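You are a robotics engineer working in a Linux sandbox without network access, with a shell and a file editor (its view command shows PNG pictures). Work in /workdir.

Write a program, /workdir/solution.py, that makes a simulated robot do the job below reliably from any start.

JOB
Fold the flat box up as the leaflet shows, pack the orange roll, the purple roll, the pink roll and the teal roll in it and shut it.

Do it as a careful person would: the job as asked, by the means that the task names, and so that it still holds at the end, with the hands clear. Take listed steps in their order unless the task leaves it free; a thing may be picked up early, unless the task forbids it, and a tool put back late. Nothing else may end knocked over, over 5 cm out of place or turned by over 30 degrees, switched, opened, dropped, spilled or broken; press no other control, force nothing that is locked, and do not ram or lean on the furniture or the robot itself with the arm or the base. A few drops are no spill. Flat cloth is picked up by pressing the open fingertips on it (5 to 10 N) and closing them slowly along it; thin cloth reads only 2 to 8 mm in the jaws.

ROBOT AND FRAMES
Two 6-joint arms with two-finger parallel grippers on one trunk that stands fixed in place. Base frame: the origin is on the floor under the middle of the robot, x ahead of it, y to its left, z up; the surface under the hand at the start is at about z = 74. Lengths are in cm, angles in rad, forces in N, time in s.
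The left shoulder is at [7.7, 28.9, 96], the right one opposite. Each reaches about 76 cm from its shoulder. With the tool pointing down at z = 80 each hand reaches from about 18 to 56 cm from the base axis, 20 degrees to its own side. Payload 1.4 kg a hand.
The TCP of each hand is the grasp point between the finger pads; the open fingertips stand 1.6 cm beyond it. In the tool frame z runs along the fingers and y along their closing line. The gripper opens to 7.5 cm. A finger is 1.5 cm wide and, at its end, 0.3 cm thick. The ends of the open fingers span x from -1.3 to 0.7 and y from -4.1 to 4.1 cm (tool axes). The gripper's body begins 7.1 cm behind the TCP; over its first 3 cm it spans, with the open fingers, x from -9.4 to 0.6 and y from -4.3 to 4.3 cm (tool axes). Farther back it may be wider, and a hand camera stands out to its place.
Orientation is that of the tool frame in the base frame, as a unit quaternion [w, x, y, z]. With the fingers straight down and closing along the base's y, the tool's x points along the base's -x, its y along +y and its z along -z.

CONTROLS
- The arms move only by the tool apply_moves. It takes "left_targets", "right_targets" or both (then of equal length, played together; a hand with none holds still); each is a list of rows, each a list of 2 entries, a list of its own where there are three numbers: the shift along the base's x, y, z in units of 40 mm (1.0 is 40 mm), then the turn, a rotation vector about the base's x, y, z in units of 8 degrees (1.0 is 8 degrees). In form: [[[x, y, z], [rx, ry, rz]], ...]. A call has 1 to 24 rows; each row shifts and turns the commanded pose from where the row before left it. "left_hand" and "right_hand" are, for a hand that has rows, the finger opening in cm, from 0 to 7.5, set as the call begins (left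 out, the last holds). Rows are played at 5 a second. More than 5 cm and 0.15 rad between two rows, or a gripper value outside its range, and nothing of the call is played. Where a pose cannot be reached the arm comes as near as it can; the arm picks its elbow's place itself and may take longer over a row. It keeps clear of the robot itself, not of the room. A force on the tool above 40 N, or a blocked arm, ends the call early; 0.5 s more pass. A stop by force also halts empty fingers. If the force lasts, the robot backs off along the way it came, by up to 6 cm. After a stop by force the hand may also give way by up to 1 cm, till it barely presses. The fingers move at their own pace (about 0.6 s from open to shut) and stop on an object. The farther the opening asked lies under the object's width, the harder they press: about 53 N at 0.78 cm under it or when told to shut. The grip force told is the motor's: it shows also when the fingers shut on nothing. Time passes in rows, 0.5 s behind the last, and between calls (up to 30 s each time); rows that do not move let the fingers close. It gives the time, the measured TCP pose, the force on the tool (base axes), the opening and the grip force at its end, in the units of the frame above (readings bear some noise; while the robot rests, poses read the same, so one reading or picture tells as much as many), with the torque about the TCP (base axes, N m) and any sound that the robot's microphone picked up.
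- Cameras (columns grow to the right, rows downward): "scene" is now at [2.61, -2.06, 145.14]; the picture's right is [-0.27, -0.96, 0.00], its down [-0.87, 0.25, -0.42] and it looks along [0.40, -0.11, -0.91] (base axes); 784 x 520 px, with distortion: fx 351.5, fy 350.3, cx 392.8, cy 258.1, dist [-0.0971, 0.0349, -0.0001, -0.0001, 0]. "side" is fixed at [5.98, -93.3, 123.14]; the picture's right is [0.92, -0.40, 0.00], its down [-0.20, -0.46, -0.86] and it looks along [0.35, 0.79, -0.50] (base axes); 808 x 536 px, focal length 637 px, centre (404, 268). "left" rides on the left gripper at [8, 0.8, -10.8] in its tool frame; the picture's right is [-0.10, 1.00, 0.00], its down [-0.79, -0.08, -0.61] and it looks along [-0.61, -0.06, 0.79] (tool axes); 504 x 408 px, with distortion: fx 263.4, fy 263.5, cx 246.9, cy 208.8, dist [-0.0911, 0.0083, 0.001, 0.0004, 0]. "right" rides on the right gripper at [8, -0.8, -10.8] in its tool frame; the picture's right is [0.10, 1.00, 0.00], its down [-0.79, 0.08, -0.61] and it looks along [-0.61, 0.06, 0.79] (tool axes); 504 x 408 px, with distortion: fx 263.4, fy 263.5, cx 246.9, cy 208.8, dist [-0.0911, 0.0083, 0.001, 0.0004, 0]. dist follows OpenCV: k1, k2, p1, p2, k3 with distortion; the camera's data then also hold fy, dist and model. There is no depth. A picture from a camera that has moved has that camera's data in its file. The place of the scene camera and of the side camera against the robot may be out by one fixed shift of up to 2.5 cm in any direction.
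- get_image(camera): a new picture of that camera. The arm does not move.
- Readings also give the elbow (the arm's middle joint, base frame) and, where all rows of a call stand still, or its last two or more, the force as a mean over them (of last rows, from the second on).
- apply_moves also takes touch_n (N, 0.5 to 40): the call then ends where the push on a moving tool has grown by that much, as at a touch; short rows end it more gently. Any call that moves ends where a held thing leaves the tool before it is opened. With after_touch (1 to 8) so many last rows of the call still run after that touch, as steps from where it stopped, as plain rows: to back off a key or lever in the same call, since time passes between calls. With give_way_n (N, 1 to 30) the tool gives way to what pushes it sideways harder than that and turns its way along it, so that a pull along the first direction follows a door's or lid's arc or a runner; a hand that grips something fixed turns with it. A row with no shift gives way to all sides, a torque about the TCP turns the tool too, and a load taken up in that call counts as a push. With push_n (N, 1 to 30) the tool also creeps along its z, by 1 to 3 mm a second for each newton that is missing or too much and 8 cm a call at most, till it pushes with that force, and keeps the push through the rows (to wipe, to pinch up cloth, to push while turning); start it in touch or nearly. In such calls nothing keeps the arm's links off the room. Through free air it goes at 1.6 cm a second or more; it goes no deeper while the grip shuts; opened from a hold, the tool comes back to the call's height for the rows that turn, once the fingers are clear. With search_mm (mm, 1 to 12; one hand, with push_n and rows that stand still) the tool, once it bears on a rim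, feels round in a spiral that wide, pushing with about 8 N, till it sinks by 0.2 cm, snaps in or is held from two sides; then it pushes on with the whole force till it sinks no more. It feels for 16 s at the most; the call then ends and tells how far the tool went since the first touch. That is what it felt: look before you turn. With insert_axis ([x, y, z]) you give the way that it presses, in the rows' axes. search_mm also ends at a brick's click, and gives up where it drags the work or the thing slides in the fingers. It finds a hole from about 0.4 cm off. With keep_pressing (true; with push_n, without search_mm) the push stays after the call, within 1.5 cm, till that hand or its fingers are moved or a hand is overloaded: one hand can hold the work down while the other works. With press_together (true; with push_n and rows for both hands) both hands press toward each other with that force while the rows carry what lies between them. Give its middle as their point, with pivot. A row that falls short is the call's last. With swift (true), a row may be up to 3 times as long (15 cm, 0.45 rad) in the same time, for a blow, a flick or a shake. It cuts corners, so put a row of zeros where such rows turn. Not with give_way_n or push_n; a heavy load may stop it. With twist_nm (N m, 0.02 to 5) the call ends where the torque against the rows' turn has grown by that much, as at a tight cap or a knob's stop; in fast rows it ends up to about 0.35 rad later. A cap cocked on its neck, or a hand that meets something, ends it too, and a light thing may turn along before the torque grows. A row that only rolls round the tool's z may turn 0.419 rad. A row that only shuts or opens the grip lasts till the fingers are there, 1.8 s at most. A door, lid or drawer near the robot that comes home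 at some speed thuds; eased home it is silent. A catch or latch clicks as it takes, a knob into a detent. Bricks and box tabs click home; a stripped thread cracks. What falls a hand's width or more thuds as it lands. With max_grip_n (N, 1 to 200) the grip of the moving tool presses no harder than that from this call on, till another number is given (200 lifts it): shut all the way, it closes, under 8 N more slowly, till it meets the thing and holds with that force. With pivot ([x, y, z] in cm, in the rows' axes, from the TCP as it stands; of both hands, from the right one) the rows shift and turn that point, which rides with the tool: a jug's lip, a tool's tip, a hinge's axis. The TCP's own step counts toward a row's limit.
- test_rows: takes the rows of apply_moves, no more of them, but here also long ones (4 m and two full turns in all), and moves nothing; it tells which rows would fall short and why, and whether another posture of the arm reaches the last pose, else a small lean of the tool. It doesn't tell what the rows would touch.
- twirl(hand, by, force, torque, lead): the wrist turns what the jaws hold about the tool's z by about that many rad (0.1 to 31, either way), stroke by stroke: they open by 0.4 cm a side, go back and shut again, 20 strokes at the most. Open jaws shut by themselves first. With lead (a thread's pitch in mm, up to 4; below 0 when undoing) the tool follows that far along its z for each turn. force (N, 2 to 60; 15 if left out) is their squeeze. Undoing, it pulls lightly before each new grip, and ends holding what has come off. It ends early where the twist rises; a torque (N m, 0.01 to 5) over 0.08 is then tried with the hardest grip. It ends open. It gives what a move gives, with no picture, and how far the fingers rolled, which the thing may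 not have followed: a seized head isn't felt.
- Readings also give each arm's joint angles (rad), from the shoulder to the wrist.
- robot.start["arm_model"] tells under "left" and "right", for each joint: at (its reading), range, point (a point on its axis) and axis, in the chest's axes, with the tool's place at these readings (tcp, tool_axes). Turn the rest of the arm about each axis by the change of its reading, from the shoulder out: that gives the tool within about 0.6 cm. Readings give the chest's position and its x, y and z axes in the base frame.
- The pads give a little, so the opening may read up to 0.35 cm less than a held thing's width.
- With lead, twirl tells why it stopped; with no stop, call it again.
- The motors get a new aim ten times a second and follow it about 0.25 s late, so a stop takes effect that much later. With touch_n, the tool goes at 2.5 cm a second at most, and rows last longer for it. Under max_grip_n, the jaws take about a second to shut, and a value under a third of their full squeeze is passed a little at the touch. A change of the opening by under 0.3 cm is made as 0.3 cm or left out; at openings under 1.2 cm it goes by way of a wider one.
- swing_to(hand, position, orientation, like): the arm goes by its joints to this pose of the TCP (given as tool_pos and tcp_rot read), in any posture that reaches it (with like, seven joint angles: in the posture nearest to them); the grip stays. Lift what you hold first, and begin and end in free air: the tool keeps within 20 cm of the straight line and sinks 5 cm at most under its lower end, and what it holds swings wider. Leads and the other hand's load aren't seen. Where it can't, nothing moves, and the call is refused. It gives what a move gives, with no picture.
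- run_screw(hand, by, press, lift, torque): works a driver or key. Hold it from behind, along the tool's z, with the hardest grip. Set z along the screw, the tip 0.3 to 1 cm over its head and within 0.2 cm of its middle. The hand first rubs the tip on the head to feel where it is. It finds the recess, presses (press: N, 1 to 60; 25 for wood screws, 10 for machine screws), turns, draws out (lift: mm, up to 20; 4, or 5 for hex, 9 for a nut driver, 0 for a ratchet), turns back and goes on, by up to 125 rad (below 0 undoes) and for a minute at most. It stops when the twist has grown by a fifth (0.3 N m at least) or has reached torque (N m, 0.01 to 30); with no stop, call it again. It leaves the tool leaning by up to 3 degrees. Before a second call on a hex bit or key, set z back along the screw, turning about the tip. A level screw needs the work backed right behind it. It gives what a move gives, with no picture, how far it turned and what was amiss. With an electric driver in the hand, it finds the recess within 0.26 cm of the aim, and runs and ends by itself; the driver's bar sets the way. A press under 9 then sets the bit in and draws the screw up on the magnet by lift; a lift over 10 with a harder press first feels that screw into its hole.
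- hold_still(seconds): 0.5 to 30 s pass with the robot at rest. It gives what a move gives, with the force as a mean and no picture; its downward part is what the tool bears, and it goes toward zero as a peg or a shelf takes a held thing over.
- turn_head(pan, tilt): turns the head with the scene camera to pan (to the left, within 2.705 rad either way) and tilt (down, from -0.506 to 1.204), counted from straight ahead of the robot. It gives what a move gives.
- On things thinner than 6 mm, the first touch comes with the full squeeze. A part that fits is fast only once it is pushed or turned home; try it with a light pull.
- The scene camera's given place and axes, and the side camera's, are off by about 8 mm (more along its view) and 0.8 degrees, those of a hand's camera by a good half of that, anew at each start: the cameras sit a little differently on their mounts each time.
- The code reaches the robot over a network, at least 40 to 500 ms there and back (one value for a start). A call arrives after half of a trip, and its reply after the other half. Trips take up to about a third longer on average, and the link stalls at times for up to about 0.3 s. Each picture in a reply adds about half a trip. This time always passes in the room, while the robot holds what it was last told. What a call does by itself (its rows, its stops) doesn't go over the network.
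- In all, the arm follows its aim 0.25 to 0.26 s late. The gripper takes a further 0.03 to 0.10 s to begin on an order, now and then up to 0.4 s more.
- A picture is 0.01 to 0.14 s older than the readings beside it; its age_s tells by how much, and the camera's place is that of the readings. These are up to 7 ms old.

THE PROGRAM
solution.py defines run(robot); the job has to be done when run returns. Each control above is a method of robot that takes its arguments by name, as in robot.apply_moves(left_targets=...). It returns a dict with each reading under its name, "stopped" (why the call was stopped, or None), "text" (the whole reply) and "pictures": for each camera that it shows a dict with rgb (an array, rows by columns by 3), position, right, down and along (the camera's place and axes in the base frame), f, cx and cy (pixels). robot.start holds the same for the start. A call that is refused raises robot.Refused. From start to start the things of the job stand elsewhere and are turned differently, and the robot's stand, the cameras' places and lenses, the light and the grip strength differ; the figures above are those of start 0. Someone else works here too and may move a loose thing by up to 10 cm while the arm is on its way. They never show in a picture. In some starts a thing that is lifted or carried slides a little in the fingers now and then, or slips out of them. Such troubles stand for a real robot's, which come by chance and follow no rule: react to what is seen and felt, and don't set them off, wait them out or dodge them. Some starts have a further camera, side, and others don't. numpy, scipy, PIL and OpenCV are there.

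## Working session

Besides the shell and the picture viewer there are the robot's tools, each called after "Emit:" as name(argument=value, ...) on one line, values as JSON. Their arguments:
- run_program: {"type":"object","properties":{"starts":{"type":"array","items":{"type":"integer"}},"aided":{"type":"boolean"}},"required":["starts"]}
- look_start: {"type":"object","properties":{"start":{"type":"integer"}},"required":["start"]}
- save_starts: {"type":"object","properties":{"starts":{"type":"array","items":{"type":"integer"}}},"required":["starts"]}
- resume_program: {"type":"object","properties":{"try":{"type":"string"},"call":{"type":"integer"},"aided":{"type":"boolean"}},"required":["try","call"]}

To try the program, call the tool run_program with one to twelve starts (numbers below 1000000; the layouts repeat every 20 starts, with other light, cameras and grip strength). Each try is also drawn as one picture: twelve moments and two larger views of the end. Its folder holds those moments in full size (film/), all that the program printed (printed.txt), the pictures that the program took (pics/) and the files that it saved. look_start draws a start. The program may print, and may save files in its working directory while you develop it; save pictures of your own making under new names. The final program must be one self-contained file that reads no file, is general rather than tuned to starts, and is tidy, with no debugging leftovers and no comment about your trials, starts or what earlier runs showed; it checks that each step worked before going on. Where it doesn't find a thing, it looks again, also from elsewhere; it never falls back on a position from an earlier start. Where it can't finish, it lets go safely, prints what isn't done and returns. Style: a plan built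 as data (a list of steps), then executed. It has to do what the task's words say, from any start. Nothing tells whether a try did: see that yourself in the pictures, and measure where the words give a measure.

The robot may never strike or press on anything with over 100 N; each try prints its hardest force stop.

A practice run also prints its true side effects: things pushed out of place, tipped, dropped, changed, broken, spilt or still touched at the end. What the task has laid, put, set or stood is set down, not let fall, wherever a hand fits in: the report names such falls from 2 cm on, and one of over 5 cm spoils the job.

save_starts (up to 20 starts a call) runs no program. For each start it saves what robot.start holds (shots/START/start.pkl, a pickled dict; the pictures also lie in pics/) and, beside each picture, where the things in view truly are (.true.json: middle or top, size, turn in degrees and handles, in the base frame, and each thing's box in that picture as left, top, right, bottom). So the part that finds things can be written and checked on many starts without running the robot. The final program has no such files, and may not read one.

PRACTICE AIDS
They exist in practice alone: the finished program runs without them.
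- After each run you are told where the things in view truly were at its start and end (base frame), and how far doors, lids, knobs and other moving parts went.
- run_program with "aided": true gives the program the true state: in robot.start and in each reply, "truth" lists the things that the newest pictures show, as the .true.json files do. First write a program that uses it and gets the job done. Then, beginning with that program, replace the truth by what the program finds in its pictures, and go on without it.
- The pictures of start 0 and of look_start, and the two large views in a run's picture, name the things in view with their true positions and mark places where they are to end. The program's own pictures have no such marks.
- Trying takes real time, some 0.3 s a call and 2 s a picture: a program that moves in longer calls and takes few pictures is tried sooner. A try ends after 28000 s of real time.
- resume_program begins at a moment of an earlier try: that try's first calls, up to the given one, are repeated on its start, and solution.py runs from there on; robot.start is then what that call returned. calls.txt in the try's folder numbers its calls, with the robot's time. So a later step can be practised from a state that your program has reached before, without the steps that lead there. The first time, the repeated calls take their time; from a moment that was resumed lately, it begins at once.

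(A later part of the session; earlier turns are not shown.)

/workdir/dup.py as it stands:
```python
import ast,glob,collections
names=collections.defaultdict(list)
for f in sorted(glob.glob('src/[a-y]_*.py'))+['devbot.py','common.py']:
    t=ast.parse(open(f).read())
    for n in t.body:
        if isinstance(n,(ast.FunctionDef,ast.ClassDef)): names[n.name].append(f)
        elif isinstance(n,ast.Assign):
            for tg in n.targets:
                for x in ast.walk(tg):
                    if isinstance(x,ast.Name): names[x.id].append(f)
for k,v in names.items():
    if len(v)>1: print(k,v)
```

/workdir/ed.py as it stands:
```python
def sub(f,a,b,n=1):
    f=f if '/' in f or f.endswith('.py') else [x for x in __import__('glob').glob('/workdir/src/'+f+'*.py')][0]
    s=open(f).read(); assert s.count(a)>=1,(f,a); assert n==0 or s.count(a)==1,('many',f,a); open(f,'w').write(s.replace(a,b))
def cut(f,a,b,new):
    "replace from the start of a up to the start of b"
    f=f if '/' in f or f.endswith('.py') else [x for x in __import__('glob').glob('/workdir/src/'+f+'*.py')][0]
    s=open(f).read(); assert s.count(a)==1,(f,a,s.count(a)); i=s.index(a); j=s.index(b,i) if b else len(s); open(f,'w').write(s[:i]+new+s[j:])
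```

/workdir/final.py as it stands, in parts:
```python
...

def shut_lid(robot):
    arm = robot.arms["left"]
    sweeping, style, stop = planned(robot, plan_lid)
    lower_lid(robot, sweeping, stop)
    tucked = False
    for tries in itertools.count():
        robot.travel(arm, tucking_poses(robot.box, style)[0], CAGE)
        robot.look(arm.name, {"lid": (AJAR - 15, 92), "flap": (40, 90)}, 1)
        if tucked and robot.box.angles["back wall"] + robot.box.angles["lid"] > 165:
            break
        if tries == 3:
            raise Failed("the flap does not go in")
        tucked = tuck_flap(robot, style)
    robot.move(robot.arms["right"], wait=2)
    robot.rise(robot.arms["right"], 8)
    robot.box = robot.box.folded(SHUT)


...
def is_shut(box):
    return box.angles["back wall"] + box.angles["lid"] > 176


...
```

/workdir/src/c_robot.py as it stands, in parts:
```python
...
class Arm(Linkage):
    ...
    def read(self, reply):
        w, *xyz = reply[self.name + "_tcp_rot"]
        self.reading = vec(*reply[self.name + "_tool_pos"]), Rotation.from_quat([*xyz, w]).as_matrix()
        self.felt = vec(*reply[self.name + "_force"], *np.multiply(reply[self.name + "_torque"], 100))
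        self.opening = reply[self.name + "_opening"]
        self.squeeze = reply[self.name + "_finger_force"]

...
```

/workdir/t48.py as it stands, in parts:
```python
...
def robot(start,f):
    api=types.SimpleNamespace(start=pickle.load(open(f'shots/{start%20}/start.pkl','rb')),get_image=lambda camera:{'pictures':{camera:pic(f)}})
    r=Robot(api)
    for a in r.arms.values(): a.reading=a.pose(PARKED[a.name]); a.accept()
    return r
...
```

```bash
cd /workdir && for r in 122_start133 110_start8 122_start138 122_start137; do echo == $r; grep -E "^FOLD iw|^thumb \['wall" runs/$r/notes.txt | cut -c1-420 | head -8; done
```

```text
== 122_start133
thumb ['wall top', 'inner wall'] right -3 0 1 38.0 rest 0 inset 2.5 depth 0.0
FOLD iw 0>0 est 0 rest 0 -0 S13 | -2:0+-0 o4.5 g7 F1,21 c1 | 2:0+-0 o4.4 g0 F4,21
thumb ['wall top', 'inner wall'] right -1.5 0 1 38.0 rest 0 inset 2.5 depth 0.0
FOLD iw 0>46 est 12 rest 4 10 S18 | -2:0+-0 o6.2 g15 F5,21 c-3 | 2:4+3 o6.2 g14 F3,21 | 6:7+6 o6.1 g14 F4,21 | 10:10+10 o6.1 g15 F4,21 | 15:14+14 o6.0 g14 F4,21 | 19:18+15 o5.1 g9 F7,16 | 27:19+19 o4.6 g9 F8,17 b-0.3 | 36:20+31 o4.4 g1 F8,21 b-0.3
thumb ['wall top', 'inner wall'] right -1.5 0 1 38.0 rest 12 inset 2.5 depth 0.8
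FOLD iw 12>49 est 14 rest 7 27 S8 | -1:4+10 o6.7 g8 F5,23 c-3 | 3:8+14 o6.6 g16 F4,24 | 7:11+19 o6.3 g6 F4,24 | 11:14+23 o5.9 g6 F4,23 b-0.2 | 16:16+28 o5.6 g10 F4,23 b-0.2 | 21:19+33 o5.2 g8 F5,22 b-0.3 | 27:19+41 o4.8 g6 F5,21 b-0.6 | 35:14+58 o4.4 g4 F5,25 b-0.6
thumb ['wall top', 'inner wall'] right -1.5 0 1 38.0 rest 14 inset 2.6 depth 0.9
FOLD iw 14>52 est 16 rest 8 28 S10 | -1:17+52 o4.4 g5 F2,24 c-2 | 3:19+55 o4.3 g2 F3,24
== 110_start8
thumb ['wall top', 'inner wall'] right -1.5 0 1 38.0 rest 0 inset 2.5 depth 0.0
FOLD iw 0>21 est 0 rest 0 -0 S13 | -2:0+0 o6.5 g12 F2,18 c-3 | 2:3+2 o6.5 g11 F4,18 | 6:6+6 o6.5 g9 F5,19 | 10:10+9 o6.3 g10 F5,19 | 14:0+-0 o5.4 g0 F4,15 b-0.2
thumb ['wall top', 'inner wall'] right -1.5 0 1 38.0 rest 0 inset 0.9 depth 0.0
FOLD iw 0>34 est 5 rest -0 11 S25 | -3:0+-0 o4.8 g22 F4,24 c-3 | 2:3+3 o4.8 g21 F5,23 | 7:4+9 o3.9 g20 F3,22 b-0.2 | 14:4+15 o3.4 g22 F6,17 b-1.0 | 20:4+21 o3.4 g22 F8,16 b-1.0 | 27:4+26 o3.4 g21 F5,17 b-2.8 | 34:4+33 o3.4 g21 F5,21 b-3.4
thumb ['wall top', 'inner wall'] right -1.5 0 1 38.0 rest 5 inset 2.5 depth 0.2
FOLD iw 5>37 est 7 rest 1 16 S8 | -1:0+12 o6.3 g9 F5,19 c-3 | 3:3+16 o6.3 g6 F3,20 | 7:6+22 o6.0 g8 F3,19 | 12:8+26 o5.7 g9 F4,19 | 17:8+27 o4.6 g5 F5,16 b-0.6 | 27:12+33 o4.3 g5 F7,20 b-0.8 | 35:1+16 o4.3 g0 F7,22 b-0.8
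thumb ['wall top', 'inner wall'] right -1.5 0 1 38.0 rest 7 inset 2.5 depth 0.3
FOLD iw 7>40 est 8 rest 0 17 S10 | -1:1+16 o6.4 g14 F5,18 c-3 | 3:2+23 o6.3 g10 F3,18 | 7:5+28 o6.0 g7 F2,17 | 12:7+33 o5.1 g9 F4,19 b-0.3 | 19:9+35 o4.3 g2 F5,17 b-0.7 | 28:13+41 o4.2 g0 F6,21 b-1.0
== 122_start138
thumb ['wall top', 'inner wall'] right -1.5 0 1 38.0 rest 0 inset 2.5 depth 0.0
FOLD iw 0>0 est 0 rest 0 -0 S13 | -2:0+-0 o4.4 g2 F0,19 c2 | 2:0+-0 o4.3 g0 F5,20
thumb ['wall top', 'inner wall'] right -1.5 0 1 38.0 rest 0 inset 2.5 depth 0.0
FOLD iw 0>33 est 4 rest 4 3 S18 | -2:0+-0 o6.7 g16 F5,24 c-3 | 2:4+3 o6.7 g15 F5,25 | 5:7+7 o6.7 g17 F5,24 | 9:10+10 o6.6 g14 F5,24 | 13:13+13 o6.4 g12 F5,23 | 18:18+15 o5.8 g10 F5,22 | 24:4+3 o4.5 g0 F7,17 b-0.2
thumb ['wall top', 'inner wall'] right -1.5 0 1 38.0 rest 4 inset 2.5 depth 0.1
FOLD iw 4>35 est 5 rest 8 4 S8 | -1:6+5 o6.4 g12 F5,21 c-3 | 3:10+9 o6.3 g9 F6,22 | 7:14+12 o6.3 g5 F5,22 | 11:17+15 o5.9 g6 F4,20 b-0.2 | 16:20+18 o5.4 g9 F5,20 b-0.3 | 23:23+17 o4.9 g1 F3,18 b-0.7 | 30:29+19 o4.8 g0 F6,21 b-0.7
thumb ['wall top', 'inner wall'] right -1.5 0 1 38.0 rest 5 inset 2.5 depth 0.3
FOLD iw 5>41 est 9 rest 10 6 S10 | -1:7+4 o6.6 g6 F5,21 c-3 | 3:12+8 o6.4 g10 F4,21 | 7:16+10 o6.3 g7 F5,21 | 11:19+13 o5.8 g9 F5,21 b-0.2 | 16:22+16 o5.3 g9 F6,20 b-0.4 | 23:26+19 o4.8 g7 F7,18 b-0.6 | 31:30+22 o4.5 g7 F7,18 b-1.1
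== 122_start137
thumb ['wall top', 'inner wall'] right -3 0 1 33.0 rest 0 inset 2.5 depth 0.0
FOLD iw 0>0 est 0 rest 0 -0 S13 | -2:0+-0 o4.6 g5 F2,18 c0 | 2:0+-0 o4.5 g0 F5,20
thumb ['wall top', 'inner wall'] right -3 0 1 28.0 rest 0 inset 2.5 depth 0.0
FOLD iw 0>32 est 4 rest 1 -0 S18 | -2:0+-0 o6.7 g15 F5,21 c-2 | 2:4+3 o6.7 g16 F4,21 | 6:7+6 o6.6 g16 F5,22 | 9:10+10 o6.6 g15 F5,21 | 13:13+13 o6.1 g10 F5,19 | 19:16+15 o5.5 g8 F7,16 | 26:1+-0 o4.6 g0 F8,16 b-0.8
thumb ['wall top', 'inner wall'] right -1.5 0 1 38.0 rest 4 inset 2.5 depth 0.1
FOLD iw 4>35 est 5 rest 2 0 S8 | -1:1+-0 o6.6 g8 F5,22 c-3 | 3:5+3 o6.6 g6 F3,22 | 7:9+7 o6.3 g8 F4,21 | 11:12+10 o6.3 g5 F4,20 | 16:2+0 o5.0 g0 F4,20 b-0.3
thumb ['wall top', 'inner wall'] right -1.5 0 1 38.0 rest 5 inset 2.5 depth 0.3
FOLD iw 5>38 est 7 rest 6 1 S10 | -1:2+0 o6.5 g8 F5,21 c-3 | 3:6+4 o6.5 g6 F4,22 | 7:9+7 o6.2 g10 F5,22 | 11:13+10 o6.2 g6 F4,22 | 16:15+14 o5.7 g10 F5,21 b-0.2 | 21:19+15 o5.2 g9 F6,18 b-0.5 | 29:6+1 o4.5 g0 F7,18 b-0.8
```

```bash
cd /workdir && cat > t55.py <<'EOF'
import glob,re
rows=[]; n=0
for d in sorted(glob.glob('runs/109_*')+glob.glob('runs/1[12]?_*')):
    try: L=open(d+'/notes.txt').read().split('\n')
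    except OSError: continue
    for l in L:
        if not l.startswith('FOLD iw'): continue
        n+=1
        S=[(int(a),int(b),int(c),float(o),int(g)) for a,b,c,o,g in re.findall(r'\| (-?\d+):(-?\d+)\+(-?\d+) o([\d.]+) g(\d+)',l)]
        for i,(p,q) in enumerate(zip(S,S[1:])):
            if p[3]<5.05 and p[1]+p[2]>5: rows.append((p[3],q[3],p[0],p[1],p[2],q[1]-p[1],q[2]-p[2],p[4],q[4],d[5:].replace('start','')))
print(n)
for r in sorted(rows): print('o%.1f>%.1f roll%d at %d+%d d %d %d g%d>%d %s'%r)
EOF
python3 t55.py
```

```text
326
o3.4>3.4 roll14 at 4+15 d 0 6 g22>22 110_8
o3.4>3.4 roll20 at 4+21 d 0 5 g22>21 110_8
o3.4>3.4 roll27 at 4+26 d 0 7 g21>21 110_8
o3.9>3.4 roll7 at 4+9 d 0 6 g20>22 110_8
o4.3>4.2 roll19 at 9+35 d 4 6 g2>0 110_8
o4.3>4.2 roll20 at 37+9 d 5 2 g4>0 109_8
o4.3>4.2 roll25 at 44+13 d 8 1 g7>0 112_32
o4.3>4.2 roll26 at 38+14 d 8 0 g6>1 110_3
o4.3>4.3 roll15 at 33+14 d 5 2 g2>0 114_72
o4.3>4.3 roll25 at 52+11 d 7 -1 g4>0 112_27
o4.3>4.3 roll26 at 32+11 d 6 1 g2>0 122_127
o4.3>4.3 roll27 at 12+33 d -11 -17 g5>0 110_8
o4.3>4.3 roll27 at 32+12 d 6 1 g2>0 116_98
o4.3>4.4 roll25 at 51+10 d 5 0 g7>0 114_68
o4.4>4.2 roll29 at 22+14 d -17 -14 g6>0 109_4
o4.4>4.3 roll-1 at 17+52 d 2 3 g5>2 122_133
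o4.4>4.3 roll8 at 27+11 d 6 3 g7>2 114_72
o4.4>4.3 roll14 at 35+6 d 6 2 g3>0 122_131
o4.4>4.3 roll15 at 8+36 d 3 4 g3>0 110_8
o4.4>4.3 roll18 at 26+9 d 6 3 g6>2 116_98
o4.4>4.3 roll20 at 37+9 d 5 2 g2>0 122_128
o4.4>4.3 roll23 at 33+10 d 8 2 g6>2 116_98
o4.4>4.3 roll24 at 21+14 d 7 0 g5>3 112_28
o4.4>4.3 roll25 at 41+10 d 7 2 g6>0 113_56
o4.4>4.3 roll25 at 42+11 d 6 1 g6>2 116_86
o4.4>4.3 roll25 at 42+11 d 7 1 g7>2 109_12
o4.4>4.3 roll25 at 45+10 d 8 1 g4>0 112_27
o4.4>4.3 roll27 at 37+16 d 7 0 g2>0 109_4
o4.4>4.3 roll30 at 44+13 d 8 0 g7>2 112_35
o4.4>4.3 roll30 at 45+14 d 9 0 g5>0 114_63
o4.4>4.3 roll31 at 33+19 d 7 1 g5>0 122_137
o4.4>4.4 roll-1 at 16+1 d 3 1 g12>11 112_35
o4.4>4.4 roll-1 at 16+6 d 3 1 g12>10 114_72
o4.4>4.4 roll-1 at 20+1 d 3 1 g11>10 116_99
o4.4>4.4 roll-1 at 32+2 d 4 1 g10>7 109_14
o4.4>4.4 roll31 at 47+12 d 8 0 g2>0 122_120
o4.5>4.3 roll19 at 39+24 d 8 0 g6>0 122_138
o4.5>4.3 roll22 at 17+15 d -15 -16 g5>0 112_24
o4.5>4.3 roll23 at 44+10 d 9 1 g7>0 122_139
o4.5>4.3 roll24 at 48+10 d 7 1 g7>0 113_46
o4.5>4.3 roll26 at 21+14 d -16 -15 g4>0 112_22
o4.5>4.3 roll28 at 34+13 d 6 1 g5>2 116_94
o4.5>4.3 roll28 at 47+12 d 10 0 g6>0 114_65
o4.5>4.3 roll29 at 44+18 d 9 0 g6>0 113_43
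o4.5>4.3 roll29 at 47+12 d 9 0 g7>1 110_15
o4.5>4.3 roll29 at 52+12 d 8 0 g5>0 112_22
o4.5>4.3 roll30 at 42+12 d 9 0 g6>0 113_46
o4.5>4.4 roll-1 at 29+2 d 5 1 g12>10 110_9
o4.5>4.4 roll-1 at 53+9 d 5 0 g4>1 112_27
o4.5>4.4 roll14 at 30+10 d 6 2 g3>0 109_4
o4.5>4.4 roll14 at 31+6 d 6 3 g6>2 122_128
o4.5>4.4 roll14 at 34+19 d 6 2 g2>0 122_138
o4.5>4.4 roll14 at 35+6 d 5 3 g3>0 109_6
o4.5>4.4 roll18 at 8+41 d 4 6 g6>0 110_8
o4.5>4.4 roll18 at 30+10 d 8 3 g4>0 110_3
o4.5>4.4 roll18 at 37+8 d 6 3 g3>0 112_39
o4.5>4.4 roll19 at 9+37 d 4 5 g5>0 110_8
o4.5>4.4 roll19 at 9+39 d 5 6 g3>0 110_8
o4.5>4.4 roll19 at 31+14 d 6 2 g7>2 109_4
o4.5>4.4 roll20 at 42+8 d 6 2 g2>0 110_1
o4.5>4.4 roll24 at 21+14 d 5 0 g8>3 116_89
o4.5>4.4 roll24 at 25+13 d 8 1 g7>3 116_98
o4.5>4.4 roll24 at 26+12 d 7 2 g6>2 122_128
o4.5>4.4 roll24 at 32+17 d 8 1 g8>2 114_72
o4.5>4.4 roll24 at 35+11 d 7 1 g7>1 116_89
o4.5>4.4 roll24 at 37+11 d 7 1 g7>2 116_99
o4.5>4.4 roll24 at 40+11 d 7 1 g8>2 122_120
o4.5>4.4 roll24 at 40+12 d 8 0 g6>0 112_30
o4.5>4.4 roll24 at 42+11 d 8 1 g7>0 112_39
o4.5>4.4 roll24 at 42+18 d 8 0 g8>0 114_72
o4.5>4.4 roll24 at 46+11 d 8 0 g7>0 122_131
o4.5>4.4 roll25 at 29+14 d 7 0 g4>1 109_6
o4.5>4.4 roll25 at 31+12 d 7 1 g5>2 112_28
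o4.5>4.4 roll25 at 35+11 d 8 1 g7>2 109_8
o4.5>4.4 roll25 at 40+12 d 8 0 g7>2 114_76
o4.5>4.4 roll28 at 19+16 d 9 1 g4>0 114_72
o4.5>4.4 roll28 at 33+14 d 10 0 g8>2 114_63
o4.5>4.4 roll28 at 42+14 d 8 1 g7>1 116_94
o4.5>4.4 roll28 at 48+11 d 9 0 g4>0 110_0
o4.5>4.4 roll29 at 42+13 d 9 0 g7>1 110_16
o4.5>4.4 roll29 at 45+12 d 9 0 g6>0 109_11
o4.5>4.4 roll29 at 46+12 d 8 0 g3>0 116_89
o4.5>4.4 roll29 at 47+12 d 8 0 g6>0 113_40
o4.5>4.4 roll29 at 50+11 d 8 0 g4>0 112_23
o4.5>4.4 roll30 at 37+12 d 8 1 g7>2 114_75
o4.5>4.4 roll30 at 44+12 d 9 0 g6>0 114_68
o4.5>4.4 roll31 at 42+12 d 7 0 g2>0 112_22
o4.5>4.4 roll31 at 43+13 d 7 0 g2>0 116_91
o4.5>4.5 roll-1 at 22+1 d 4 1 g13>10 109_12
o4.5>4.5 roll-1 at 23+1 d 3 1 g11>9 116_86
o4.5>4.5 roll-1 at 25+1 d 4 1 g11>8 122_120
o4.5>4.5 roll13 at 31+7 d 6 2 g2>0 116_98
o4.5>4.5 roll23 at 25+11 d 8 2 g4>0 112_28
o4.5>4.5 roll29 at 36+12 d 8 0 g3>0 112_27
o4.6>3.3 roll8 at 6+6 d -3 8 g21>16 109_2
o4.6>4.2 roll29 at 33+16 d 6 0 g7>8 116_93
o4.6>4.3 roll13 at 31+6 d 6 3 g6>4 109_8
o4.6>4.3 roll17 at 8+27 d 4 6 g5>5 110_8
o4.6>4.3 roll17 at 28+8 d 4 3 g6>2 122_127
o4.6>4.3 roll18 at 34+11 d 4 3 g4>6 110_3
o4.6>4.3 roll22 at 40+9 d 6 3 g4>1 109_8
o4.6>4.3 roll23 at 28+12 d 6 1 g7>2 112_39
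o4.6>4.3 roll24 at 25+15 d 6 1 g8>7 109_4
o4.6>4.3 roll24 at 40+11 d 4 1 g6>6 112_23
o4.6>4.3 roll24 at 50+11 d 8 1 g4>3 113_45
o4.6>4.3 roll29 at 44+21 d 4 6 g6>6 122_137
o4.6>4.3 roll30 at 32+13 d 4 0 g5>6 113_45
o4.6>4.4 roll-1 at 9+1 d 3 2 g15>12 109_6
o4.6>4.4 roll-1 at 16+1 d -12 -1 g12>0 112_27
o4.6>4.4 roll8 at 4+31 d 4 5 g8>3 110_8
o4.6>4.4 roll21 at 27+17 d 6 2 g6>5 122_137
o4.6>4.4 roll24 at 31+12 d 5 1 g6>7 109_8
o4.6>4.4 roll24 at 44+12 d 7 0 g7>7 113_58
o4.6>4.4 roll24 at 45+11 d 8 1 g7>0 112_30
o4.6>4.4 roll26 at 22+14 d 10 1 g7>4 110_15
o4.6>4.4 roll27 at 19+19 d 1 12 g9>1 122_133
o4.6>4.4 roll28 at 49+12 d 9 0 g7>0 122_134
o4.6>4.4 roll29 at 46+13 d 8 0 g6>6 116_90
o4.6>4.5 roll14 at 36+6 d 6 2 g5>2 110_1
o4.6>4.5 roll16 at 15+11 d 6 3 g8>4 112_22
o4.6>4.5 roll23 at 35+11 d 8 2 g7>2 116_91
o4.6>4.5 roll24 at 21+12 d 7 2 g8>4 122_128
o4.6>4.5 roll24 at 36+11 d 6 1 g7>2 112_22
o4.6>4.5 roll28 at 35+13 d 9 0 g7>2 113_56
o4.6>4.5 roll29 at 40+12 d 8 0 g6>0 122_127
o4.6>4.6 roll-1 at 13+1 d 3 2 g13>12 109_9
o4.6>4.6 roll-1 at 15+0 d 4 2 g10>9 112_28
o4.6>4.6 roll2 at 3+3 d 3 3 g22>21 109_2
o4.7>4.3 roll18 at 38+12 d 6 1 g9>7 112_32
o4.7>4.3 roll18 at 45+8 d 6 2 g8>7 114_68
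o4.7>4.3 roll18 at 46+9 d 6 2 g6>4 112_27
o4.7>4.3 roll23 at 44+10 d 4 1 g6>4 114_76
o4.7>4.3 roll24 at 28+13 d 4 0 g5>2 109_8
o4.7>4.3 roll24 at 31+15 d 5 1 g8>6 109_4
o4.7>4.3 roll24 at 39+14 d 5 0 g7>6 112_32
o4.7>4.3 roll24 at 42+11 d 4 0 g7>6 112_27
o4.7>4.3 roll28 at 41+15 d 6 -1 g7>6 116_84
o4.7>4.3 roll29 at 28+13 d 6 2 g7>6 116_84
o4.7>4.3 roll29 at 30+14 d 7 -1 g7>7 112_22
o4.7>4.3 roll29 at 32+14 d 4 0 g6>5 110_3
o4.7>4.3 roll29 at 39+12 d 4 0 g6>5 122_134
o4.7>4.3 roll29 at 40+13 d 8 -1 g5>7 122_131
o4.7>4.4 roll22 at 29+12 d 7 1 g7>7 116_89
o4.7>4.4 roll23 at 36+12 d 8 1 g8>7 112_35
o4.7>4.4 roll24 at 47+10 d 7 2 g6>8 116_91
o4.7>4.4 roll28 at 40+13 d 7 0 g7>6 113_48
o4.7>4.4 roll29 at 36+12 d 6 1 g6>8 114_68
o4.7>4.5 roll17 at 22+11 d 7 3 g5>4 109_6
o4.7>4.5 roll29 at 52+12 d 8 0 g7>6 109_14
o4.8>3.9 roll2 at 3+3 d 1 6 g21>20 110_8
o4.8>4.4 roll-1 at 13+1 d 3 2 g13>14 112_27
o4.8>4.4 roll16 at 16+11 d 5 3 g7>5 112_28
o4.8>4.4 roll17 at 36+8 d 5 2 g7>6 113_56
o4.8>4.4 roll18 at 36+8 d 6 3 g8>6 116_86
o4.8>4.4 roll18 at 37+9 d 5 2 g9>7 109_12
o4.8>4.4 roll18 at 40+8 d 5 2 g7>4 112_27
o4.8>4.4 roll21 at 16+13 d 6 1 g8>6 109_4
o4.8>4.4 roll22 at 45+10 d 7 2 g7>7 109_9
o4.8>4.4 roll23 at 23+12 d 6 1 g7>5 112_39
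o4.8>4.4 roll23 at 36+12 d 6 0 g6>6 116_87
o4.8>4.4 roll23 at 40+12 d 5 2 g6>5 114_63
o4.8>4.4 roll24 at 32+12 d 5 1 g8>7 112_35
o4.8>4.4 roll27 at 19+41 d -5 17 g6>4 122_133
o4.8>4.4 roll27 at 33+12 d 6 0 g7>4 114_76
o4.8>4.4 roll28 at 25+16 d 4 1 g7>8 113_43
o4.8>4.4 roll28 at 40+12 d 6 1 g4>4 109_6
o4.8>4.4 roll29 at 33+13 d 6 -1 g7>6 112_30
o4.8>4.4 roll29 at 33+14 d 5 -1 g7>7 116_99
o4.8>4.5 roll17 at 30+8 d 5 3 g8>7 116_89
o4.8>4.5 roll17 at 32+8 d 5 3 g6>7 116_99
o4.8>4.5 roll17 at 36+8 d 6 3 g6>7 112_39
o4.8>4.5 roll18 at 28+10 d 3 2 g8>5 112_28
o4.8>4.5 roll18 at 35+10 d 5 2 g7>7 114_76
o4.8>4.5 roll23 at 26+19 d 4 3 g7>7 122_138
o4.8>4.5 roll23 at 36+11 d 6 2 g6>7 110_16
o4.8>4.5 roll23 at 37+11 d 5 1 g6>6 113_46
o4.8>4.5 roll23 at 39+11 d 6 1 g7>6 109_11
o4.8>4.5 roll23 at 40+11 d 4 1 g6>6 114_68
o4.8>4.5 roll23 at 41+11 d 6 1 g7>7 110_15
o4.8>4.5 roll27 at 40+13 d 8 0 g8>8 122_139
o4.8>4.5 roll27 at 48+12 d 8 0 g7>6 114_75
o4.8>4.5 roll28 at 33+14 d 7 -2 g5>6 112_23
o4.8>4.5 roll28 at 38+13 d 6 0 g7>7 114_74
o4.8>4.5 roll28 at 51+12 d 7 0 g6>8 114_74
o4.8>4.5 roll29 at 32+14 d 5 0 g4>6 110_1
o4.8>4.5 roll29 at 34+13 d 6 0 g7>6 116_90
o4.8>4.6 roll9 at 32+4 d 4 2 g3>5 110_1
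o4.8>4.6 roll28 at 41+13 d 8 0 g7>6 109_9
o4.9>4.2 roll21 at 17+15 d -16 -16 g10>0 116_92
o4.9>4.3 roll7 at 50+9 d 13 2 g3>0 114_65
o4.9>4.3 roll20 at 16+15 d -15 -16 g9>0 109_2
o4.9>4.3 roll25 at 21+15 d -17 -16 g7>0 113_49
o4.9>4.4 roll8 at 31+4 d 4 2 g8>3 122_131
o4.9>4.4 roll22 at 32+13 d 4 -1 g8>7 112_27
o4.9>4.4 roll28 at 27+14 d 6 -2 g8>3 122_127
o4.9>4.5 roll-1 at 12+1 d 3 2 g14>13 122_139
o4.9>4.5 roll7 at 25+8 d 5 2 g7>3 109_4
o4.9>4.5 roll7 at 27+4 d 4 2 g5>6 122_128
o4.9>4.5 roll7 at 27+17 d 7 2 g9>2 122_138
o4.9>4.5 roll7 at 29+5 d 6 1 g7>3 109_6
o4.9>4.5 roll12 at 32+7 d 5 1 g6>3 112_39
o4.9>4.5 roll12 at 32+20 d 7 4 g8>6 122_138
o4.9>4.5 roll13 at 6+35 d 3 4 g5>3 110_8
o4.9>4.5 roll13 at 27+11 d 4 3 g9>7 109_4
o4.9>4.5 roll17 at 35+10 d 5 2 g7>6 112_30
o4.9>4.5 roll17 at 36+16 d 6 2 g8>8 114_72
o4.9>4.5 roll17 at 41+8 d 7 2 g8>7 113_46
o4.9>4.5 roll18 at 31+9 d 4 2 g7>7 109_8
o4.9>4.5 roll18 at 41+9 d 5 2 g8>7 122_131
o4.9>4.5 roll22 at 41+12 d 6 0 g7>6 113_40
o4.9>4.5 roll22 at 44+11 d 6 0 g7>4 112_23
o4.9>4.5 roll22 at 46+10 d 6 2 g5>5 112_22
o4.9>4.5 roll23 at 31+12 d 6 0 g8>7 114_75
o4.9>4.5 roll23 at 39+16 d 5 2 g6>6 113_43
o4.9>4.5 roll24 at 28+17 d 5 0 g9>6 114_72
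o4.9>4.5 roll27 at 36+13 d 7 0 g7>7 110_15
o4.9>4.5 roll27 at 38+12 d 5 0 g5>5 116_86
o4.9>4.5 roll28 at 34+14 d 6 1 g6>6 112_32
o4.9>4.5 roll28 at 37+12 d 6 0 g6>8 112_39
o4.9>4.5 roll28 at 37+13 d 6 -1 g8>8 110_9
o4.9>4.6 roll17 at 32+9 d 4 2 g7>7 112_22
o4.9>4.6 roll21 at 27+13 d 6 3 g6>7 116_93
o4.9>4.6 roll22 at 35+11 d 5 1 g4>6 122_127
o4.9>4.6 roll27 at 37+13 d 6 0 g8>8 113_52
o4.9>4.6 roll27 at 39+13 d 6 -1 g7>6 109_14
o4.9>4.7 roll27 at 49+11 d 9 1 g8>7 110_9
o4.9>4.8 roll23 at 23+17 d 6 2 g1>0 122_138
o5.0>4.2 roll15 at 13+13 d -13 -13 g9>0 112_22
o5.0>4.4 roll22 at 25+13 d 5 -1 g9>5 112_35
o5.0>4.4 roll24 at 23+14 d -17 -15 g7>0 109_11
o5.0>4.5 roll7 at 26+5 d 5 2 g6>2 116_98
o5.0>4.5 roll13 at 7+33 d 2 4 g6>5 110_8
o5.0>4.5 roll16 at 16+12 d 5 2 g8>8 116_89
o5.0>4.5 roll17 at 22+10 d 4 2 g6>6 122_128
o5.0>4.5 roll17 at 35+8 d 5 3 g6>8 122_120
o5.0>4.5 roll20 at 17+15 d 2 1 g9>4 114_72
o5.0>4.5 roll21 at 32+10 d 4 2 g8>3 112_27
o5.0>4.5 roll22 at 31+12 d 5 0 g7>4 122_131
o5.0>4.5 roll22 at 39+14 d 3 0 g6>7 116_94
o5.0>4.5 roll22 at 40+11 d 6 1 g5>3 116_89
o5.0>4.5 roll22 at 43+11 d 5 0 g8>4 110_0
o5.0>4.5 roll27 at 35+23 d 5 1 g7>6 122_138
o5.0>4.5 roll27 at 50+12 d 4 -1 g7>7 113_55
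o5.0>4.5 roll28 at 25+15 d 1 1 g5>3 116_93
o5.0>4.5 roll31 at 49+13 d 3 -2 g6>7 122_129
o5.0>4.6 roll13 at 30+10 d 4 1 g8>4 110_3
o5.0>4.6 roll16 at 26+9 d 5 3 g8>6 109_8
o5.0>4.6 roll17 at 35+9 d 5 2 g8>6 112_23
o5.0>4.6 roll17 at 38+9 d 6 3 g9>7 113_58
o5.0>4.6 roll17 at 40+8 d 5 3 g7>7 112_30
o5.0>4.6 roll17 at 44+8 d 6 3 g5>4 113_45
o5.0>4.6 roll18 at 20+13 d 5 2 g9>8 109_4
o5.0>4.6 roll22 at 25+13 d 6 -1 g7>6 122_131
o5.0>4.6 roll22 at 38+18 d 6 3 g5>6 122_137
o5.0>4.6 roll22 at 40+12 d 6 1 g6>6 116_90
o5.0>4.6 roll22 at 44+11 d 5 1 g7>7 122_134
o5.0>4.6 roll23 at 27+13 d 5 0 g6>5 113_45
o5.0>4.6 roll27 at 34+12 d 5 1 g6>6 113_46
o5.0>4.6 roll27 at 36+13 d 7 0 g6>7 122_128
o5.0>4.6 roll27 at 41+13 d 5 0 g8>7 114_62
o5.0>4.7 roll17 at 23+12 d 5 1 g6>5 109_8
o5.0>4.7 roll17 at 26+13 d 5 2 g9>8 109_4
o5.0>4.7 roll17 at 34+11 d 5 3 g7>7 112_32
o5.0>4.7 roll17 at 39+8 d 5 2 g5>6 114_76
o5.0>4.7 roll17 at 41+8 d 6 2 g6>6 116_91
o5.0>4.7 roll23 at 33+13 d 6 -1 g8>6 122_134
o5.0>4.7 roll23 at 35+11 d 5 2 g4>5 122_131
o5.0>4.7 roll23 at 45+11 d 7 1 g9>7 109_14
o5.0>4.7 roll26 at 34+17 d 6 1 g8>7 113_43
o5.0>4.7 roll26 at 37+13 d 6 -1 g8>6 113_55
o5.0>4.7 roll26 at 40+12 d 6 0 g8>8 114_77
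o5.0>4.7 roll28 at 28+13 d 6 0 g6>6 113_41
o5.0>4.7 roll28 at 34+14 d 6 -1 g7>6 113_40
o5.0>4.8 roll3 at 26+2 d 6 2 g8>3 110_1
o5.0>4.8 roll16 at 34+8 d 7 3 g8>7 110_15
o5.0>4.8 roll21 at 33+13 d 8 0 g8>7 109_9
o5.0>5.0 roll-1 at 22+1 d 4 1 g9>8 110_1
```

```bash
cd /workdir && grep -hE " tuck \(| shut |FAILED" runs/122_start128/notes.txt | cut -c1-140 | tail -14; echo; echo "first looks before tucking (true/estimated):"; for d in runs/11[46]_* runs/122_*; do grep -hE " tuck \(" $d/notes.txt 2>/dev/null | head -1 | grep -oE "lid[0-9]+/[0-9]+"; done | tr '\n' ' '; echo; sed -n '/^def is_shut/,/^PLAN/p' src/j_plan.py | head -5; cat final_run.py
```

```text
FAILED the fingers missed the pink roll
== 22 shut the lid call 1592
1672 tuck (20, -1) lid66/64 B37,-18,-10 d0.9,0.5,1.1
1696 tuck (20, -1) fwg88/86 flap70/71 B38,-18,-12 d1.0,0.7,1.1
1713 tuck (20, -1) bw87/90 lid94/87 flap85/57 B38,-18,-12 d1.1,0.6,0.5
1720 shut bw87/85 lid94/82 B38,-18,-12 d0.8,1.0,0.2
FAILED the lid springs open
1739 tuck (20, -1) bw87/90 lid94/91 B38,-18,-11 d0.9,0.5,1.4
1756 tuck (20, -1) lid93/86 B38,-17,-12 d1.0,0.7,1.3
1763 shut bw87/87 lid93/94 flap86/85 B38,-17,-12 d1.1,0.8,1.1

first looks before tucking (true/estimated):
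lid60/61 lid73/71 lid58/60 lid58/56 lid56/53 lid59/60 lid61/61 lid58/60 lid60/62 lid60/59 lid58/58 lid60/60 lid62/61 lid55/54 lid60/61 lid56/59 lid62/62 lid60/60 lid70/65 lid66/64 lid70/67 lid64/49 lid70/68 
def is_shut(box):
    return box.angles["back wall"] + box.angles["lid"] > 176


def close(robot):


def run(robot):
    robot, steps = Robot(robot), list(PLAN)
    while steps and attempt(robot, *steps[0]):
        steps.pop(0)
    if steps:
        print("Not done:", "; ".join(text for text, *_ in steps))
    try:
        clear_hands(robot)
    except Exception as trouble:
        print("The hands could not be parked:", trouble)
```

```bash
cd /workdir && export OMP_NUM_THREADS=1 OPENBLAS_NUM_THREADS=1 && python3 - <<'EOF'
from ed import *
sub('j_plan','''def is_shut(box):
    return box.angles["back wall"] + box.angles["lid"] > 176


''','')
sub('h_lid','''def shut_lid(robot):
''','''def is_shut(box, within=4):
    return box.angles["back wall"] + box.angles["lid"] > 180 - within


def shut_lid(robot):
''')
sub('h_lid','''        if tucked and robot.box.angles["back wall"] + robot.box.angles["lid"] > 165:
''','''        if is_shut(robot.box, 15 if tucked else 4):
''')
EOF
python3 build.py; python3 dup.py; diff old/final_v1.py final.py | grep -c '^[<>]'; for n in 109 110 112 113 114 115 116 117 118 119 120 121 122; do ls -d runs/${n}_* >/dev/null 2>&1 || continue; echo -n "$n n=$(ls -d runs/${n}_*/ | wc -l) "; for d in runs/${n}_*/; do stat -c %y $d/calls.txt | cut -c9-16; done | sort | sed -n '1p;$p' | tr '\n' ' '; for d in runs/${n}_*/; do wc -l < $d/calls.txt; done | sort -n | sed -n '1p;$p' | tr '\n' ' '; echo; done
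```

```text
undefined set()
2738 lines; longest 144
Robot ['src/c_robot.py', 'devbot.py']
145
109 n=8 01 00:00 01 00:00 841 1698 
110 n=12 01 00:00 01 00:00 447 1718 
112 n=12 01 00:00 01 00:00 1177 1564 
113 n=12 01 00:00 01 00:00 1168 1610 
114 n=12 01 00:00 01 00:00 324 1949 
115 n=4 01 00:00 01 00:00 88 127 
116 n=12 01 00:00 01 00:00 1161 1757 
117 n=6 01 00:00 01 00:00 192 517 
118 n=4 01 00:00 01 00:00 182 281 
119 n=4 01 00:00 01 00:00 136 207 
120 n=5 01 00:00 01 00:00 145 157 
121 n=12 01 00:00 01 00:00 242 2144 
122 n=12 01 00:00 01 00:00 1306 2139 
```

```bash
cd /workdir && export OMP_NUM_THREADS=1 OPENBLAS_NUM_THREADS=1 && cp final.py solution.py && time python3 mock.py 3; diff old/final_v1.py final.py
```

```text
76a77
> PLATFORM = vec(-40, -42, 79), vec(16.6, 42, 86)     # corners of the plate that carries the arms
364,366c365,368
<         """Whether points are in the picture and not behind an arm."""
<         pixels, (centres, radii) = self.project(points), self.balls
<         along = unit(points - self.eye) @ self.R @ centres.T
---
>         """Whether points are in the picture, and behind neither an arm nor the plate that carries them."""
>         pixels, rays, (centres, radii) = self.project(points), unit(points - self.eye), self.balls
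>         along, rim = rays @ self.R @ centres.T, PLATFORM[1] + X - self.eye
>         past_plate = (rim[0] < 0) | (rays[:, 0] * rim[2] < rays[:, 2] * rim[0])
369c371
<         return (pixels > border).all(1) & (pixels < self.size - border - 1).all(1) & ~hidden.any(1)
---
>         return (pixels > border).all(1) & (pixels < self.size - border - 1).all(1) & ~hidden.any(1) & past_plate
651d652
< PLATFORM = vec(-40, -42, 79), vec(16.6, 42, 86)             # corners of the plate that carries the arms
1006a1008,1010
>         if self.carrying:
>             p, R = self.carrying[0].now
>             balls.append([p + R @ ON_ROLL, [ROLL_RADIUS + .2]])
1010a1015,1023
>     def overview(self, arm):
>         """A free pose higher up from which the hand camera sees most of the box."""
>         p, R = arm.pose(arm.goal)
>         poses = [(p + UP * up, turn(R[:, 1], tilt) @ R) for up in (4, 8, 12) for tilt in (0, -20, 20)]
>         count, pose = best_of(poses, lambda pose: merit(self, arm, [pose], touching=()) > 1 and len(card_edges(arm.lens(pose), self.box)[0]))
>         if not count:
>             raise Failed("the box is not seen where it should be")
>         return pose
> 
1012c1025
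<         """Measure the box with a camera, and with it that camera's own errors. Returns the view, placed against the box.
---
>         """Measure the box with a camera; a hand that cannot make it out looks again from higher up and comes back.
1015c1028
<         and guesses are boxes to choose from.
---
>         and guesses are boxes to choose from. Returns the view, placed against the box.
1017c1030,1044
<         view, ranges, arm = view or self.view(camera), ranges or {}, self.arms.get(camera)
---
>         view, arm = view or self.view(camera), self.arms.get(camera)
>         try:
>             return self.match(camera, view, ranges or {}, slid, guesses)
>         except Failed:
>             if not arm:
>                 raise
>         here = arm.pose(arm.goal)
>         self.travel(arm, self.overview(arm))
>         view = self.match(camera, self.view(camera), ranges or {}, slid, guesses)
>         self.travel(arm, here)
>         return view
> 
>     def match(self, camera, view, ranges, slid, guesses):
>         """Fit the box to a picture, and with it that camera's own errors."""
>         arm = self.arms.get(camera)
2004,2005c2031,2032
< RAISED, SHUT = {"back wall": 22, "lid": 1, "flap": 57}, {"back wall": 87, "lid": 94, "flap": 85}
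< FLAP_OVER, FLAP_REST = vec(112), vec(58)
---
> RAISED, SHUT = {"back wall": 22, "lid": 1, "flap": 61}, {"back wall": 87, "lid": 94, "flap": 85}
> FLAP_OVER, FLAP_REST = vec(120), vec(58)
2118c2145
<         return min(room, 1) * (1.8 - abs(style[0]) / 50)
---
>         return min(room, 1) * np.interp(abs(style[0]), (0, 20, 30, 40), (1.8, 1.4, .5, .3))     # a slanting finger slips off the flap
2183a2211,2215
>     def held_off():
>         """Whether the front fingertip stays so far forward that the flap must be outside the box."""
>         p, R = arm.pose(arm.goal)
>         return (arm.tip - p - TIP * R[:, 2]) @ forward > 1.3
> 
2189c2221,2222
<         tucked = go(82, 100, TUCK_DEPTH, -beyond, push, press + 2.5) < .35 and go(85, 100, 1.1, -beyond, push, press + 3.5) < .9
---
>         tucked = (go(82, 100, TUCK_DEPTH, -beyond, push, press + 2.5) < .35 and not held_off()
>                   and go(85, 100, 1.1, -beyond, push, press + 3.5) < .9)
2202a2236,2239
> def is_shut(box, within=4):
>     return box.angles["back wall"] + box.angles["lid"] > 180 - within
> 
> 
2211c2248
<         if tucked and robot.box.angles["back wall"] + robot.box.angles["lid"] > 165:
---
>         if is_shut(robot.box, 15 if tucked else 4):
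2221c2258
< # ---------------------------------------------------------------- sliding the box to where the arms can work on it
---
> # ---------------------------------------------------------------- moving the box to where the arms can work on it
2225a2263
> ASTRIDE = 4.2       # the jaws' opening round the front wall
2254c2292
<     alone = [[(x, 8.3, WALL_TOP) if robot.packed else (x, y) for x in (0, -3, 3)] for y in (0, -4)]
---
>     alone = [[(x, y) for x in (0, -3, 3)] for y in (0, -4)]
2270d2307
<     let_go(robot)
2297c2334,2369
<     robot.rolls.update({colour: robot.box.at((*before.local(place), 0))[:2] for colour, place in robot.rolls.items() if in_box(before, place)})
---
> 
> 
> def plan_tow(robot, place):
>     """The arm that can take the box to a place by its front wall, and its pose with that wall between the fingertips."""
>     box = robot.box
> 
>     def rate(option):
>         arm, lean, pose = option
>         room = min(merit(robot, arm, [lifted(carried(pose, box, each, "base"), by) for by in (0, 5)], ASTRIDE,
>                          box=each, touching=FRONT + ["rolls"], other=False) for each in stages_to(box, place, 2))
>         return min(room, 1) * (1.5 - abs(lean) / 50)
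> 
>     return best_of([(arm, lean, placed(box.at((0, 8.2, WALL_TOP - 1.8)), tool(box.R[:, 1], 0, lean, flip)))
>                     for arm in robot.arms.values() for lean, flip in STYLES], rate)
> 
> 
> def tow(robot, place):
>     """Pinch the front wall and draw the box along by it, with the rolls that it holds."""
>     before, (_, (arm, _, pose)) = robot.box, plan_tow(robot, place)
>     robot.make_way(arm, [lifted(carried(pose, before, box, "base"), 3) for box in stages_to(before, place, 2)])
>     robot.travel(arm, lifted(pose, 6), WIDE)
>     robot.look(arm.name)
>     pose = carried(pose, before, robot.box, "base")
>     robot.move(arm, lifted(pose, 4.2), grip=ASTRIDE, wait=2)
>     robot.lower(arm, pose, 4.2, 2.5)
>     robot.move(arm, grip=0, squeeze=20, wait=6)
>     if not .5 < arm.opening < 1.6:
>         raise Failed("the fingers missed the front wall")
>     boxes = stages_to(robot.box, place, 1 + int(apart(place, before.place) / .45))
>     robot.move(arm, *(carried(pose, robot.box, box, "base") for box in boxes), load=wrench(-UP), wait=3)
>     robot.box = boxes[-1]
>     robot.move(arm, grip=ASTRIDE, wait=4)
>     robot.rise(arm, 6)
>     robot.move(arm, grip=WIDE, wait=3)
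>     robot.rolls.update({colour: robot.box.at((*before.local(at), 0))[:2] for colour, at in robot.rolls.items() if in_box(before, at)})
>     see_packed(robot, robot.look(arm.name, slid=2))
2316,2318c2388
<     box, places = robot.box, PLACES.copy()
<     if not lies_flat(box, "lid", -26):
<         places[:, 2] = box.place[2]
---
>     box = robot.box
2320c2390
<     for place in places[np.argsort(apart(places, wished) + .3 * apart(places, box.place))]:
---
>     for place in PLACES[np.argsort(apart(PLACES, wished) + .3 * apart(PLACES, box.place))]:
2327c2397,2399
<         best = max(best, (suitability(robot, place, needs, best[0]), place), key=lambda pair: pair[0])
---
>         rating = suitability(robot, place, needs, best[0])
>         if rating > best[0] and (lies_flat(box, "lid", -26) or plan_tow(robot, place)[0] > 0):
>             best = rating, place
2332a2405,2419
> def bring(robot, place):
>     let_go(robot)
>     (slide if lies_flat(robot.box, "lid", -26) else tow)(robot, place)
> 
> 
> def move_aside(robot):
>     """Take the box to another free place, where the arms come at it in other postures."""
>     def elsewhere(imagined):
>         return float(apart(imagined.box.place, robot.box.place) > 3.5), None
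> 
>     _, place = best_place(robot, [({}, elsewhere)], (37, -13, -5), 0)
>     if place is not None:
>         bring(robot, place)
> 
> 
2334c2421
<     """Slide the box to where the coming moves go well, unless they do where it is."""
---
>     """Move the box to where the coming moves go well, unless they do where it is."""
2340c2427
<         slide(robot, place)
---
>         bring(robot, place)
2346c2433
<     """The plan for a move; where there is hardly one, the box is slid first."""
---
>     """The plan for a move; where there is hardly one, the box is moved first."""
2594,2597d2680
< def is_shut(box):
<     return box.angles["back wall"] + box.angles["lid"] > 176
< 
< 
2631c2714
<     """Do a step; after a mishap, clear the hands, look round and try again. Tells whether it worked."""
---
>     """Do a step; after a mishap, clear the hands, look round and try again, at last elsewhere. Tells whether it worked."""
2636a2720,2721
>             if again in (3, 5) and action not in (survey, calibrate):
>                 move_aside(robot)
real	1m35.488s
user	1m31.105s
sys	0m4.039s
```

```bash
cd /workdir && cp final.py old/final_v2.py && cp -r src old/src_v2 && cmp final.py solution.py
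```

```text
(no output)
```

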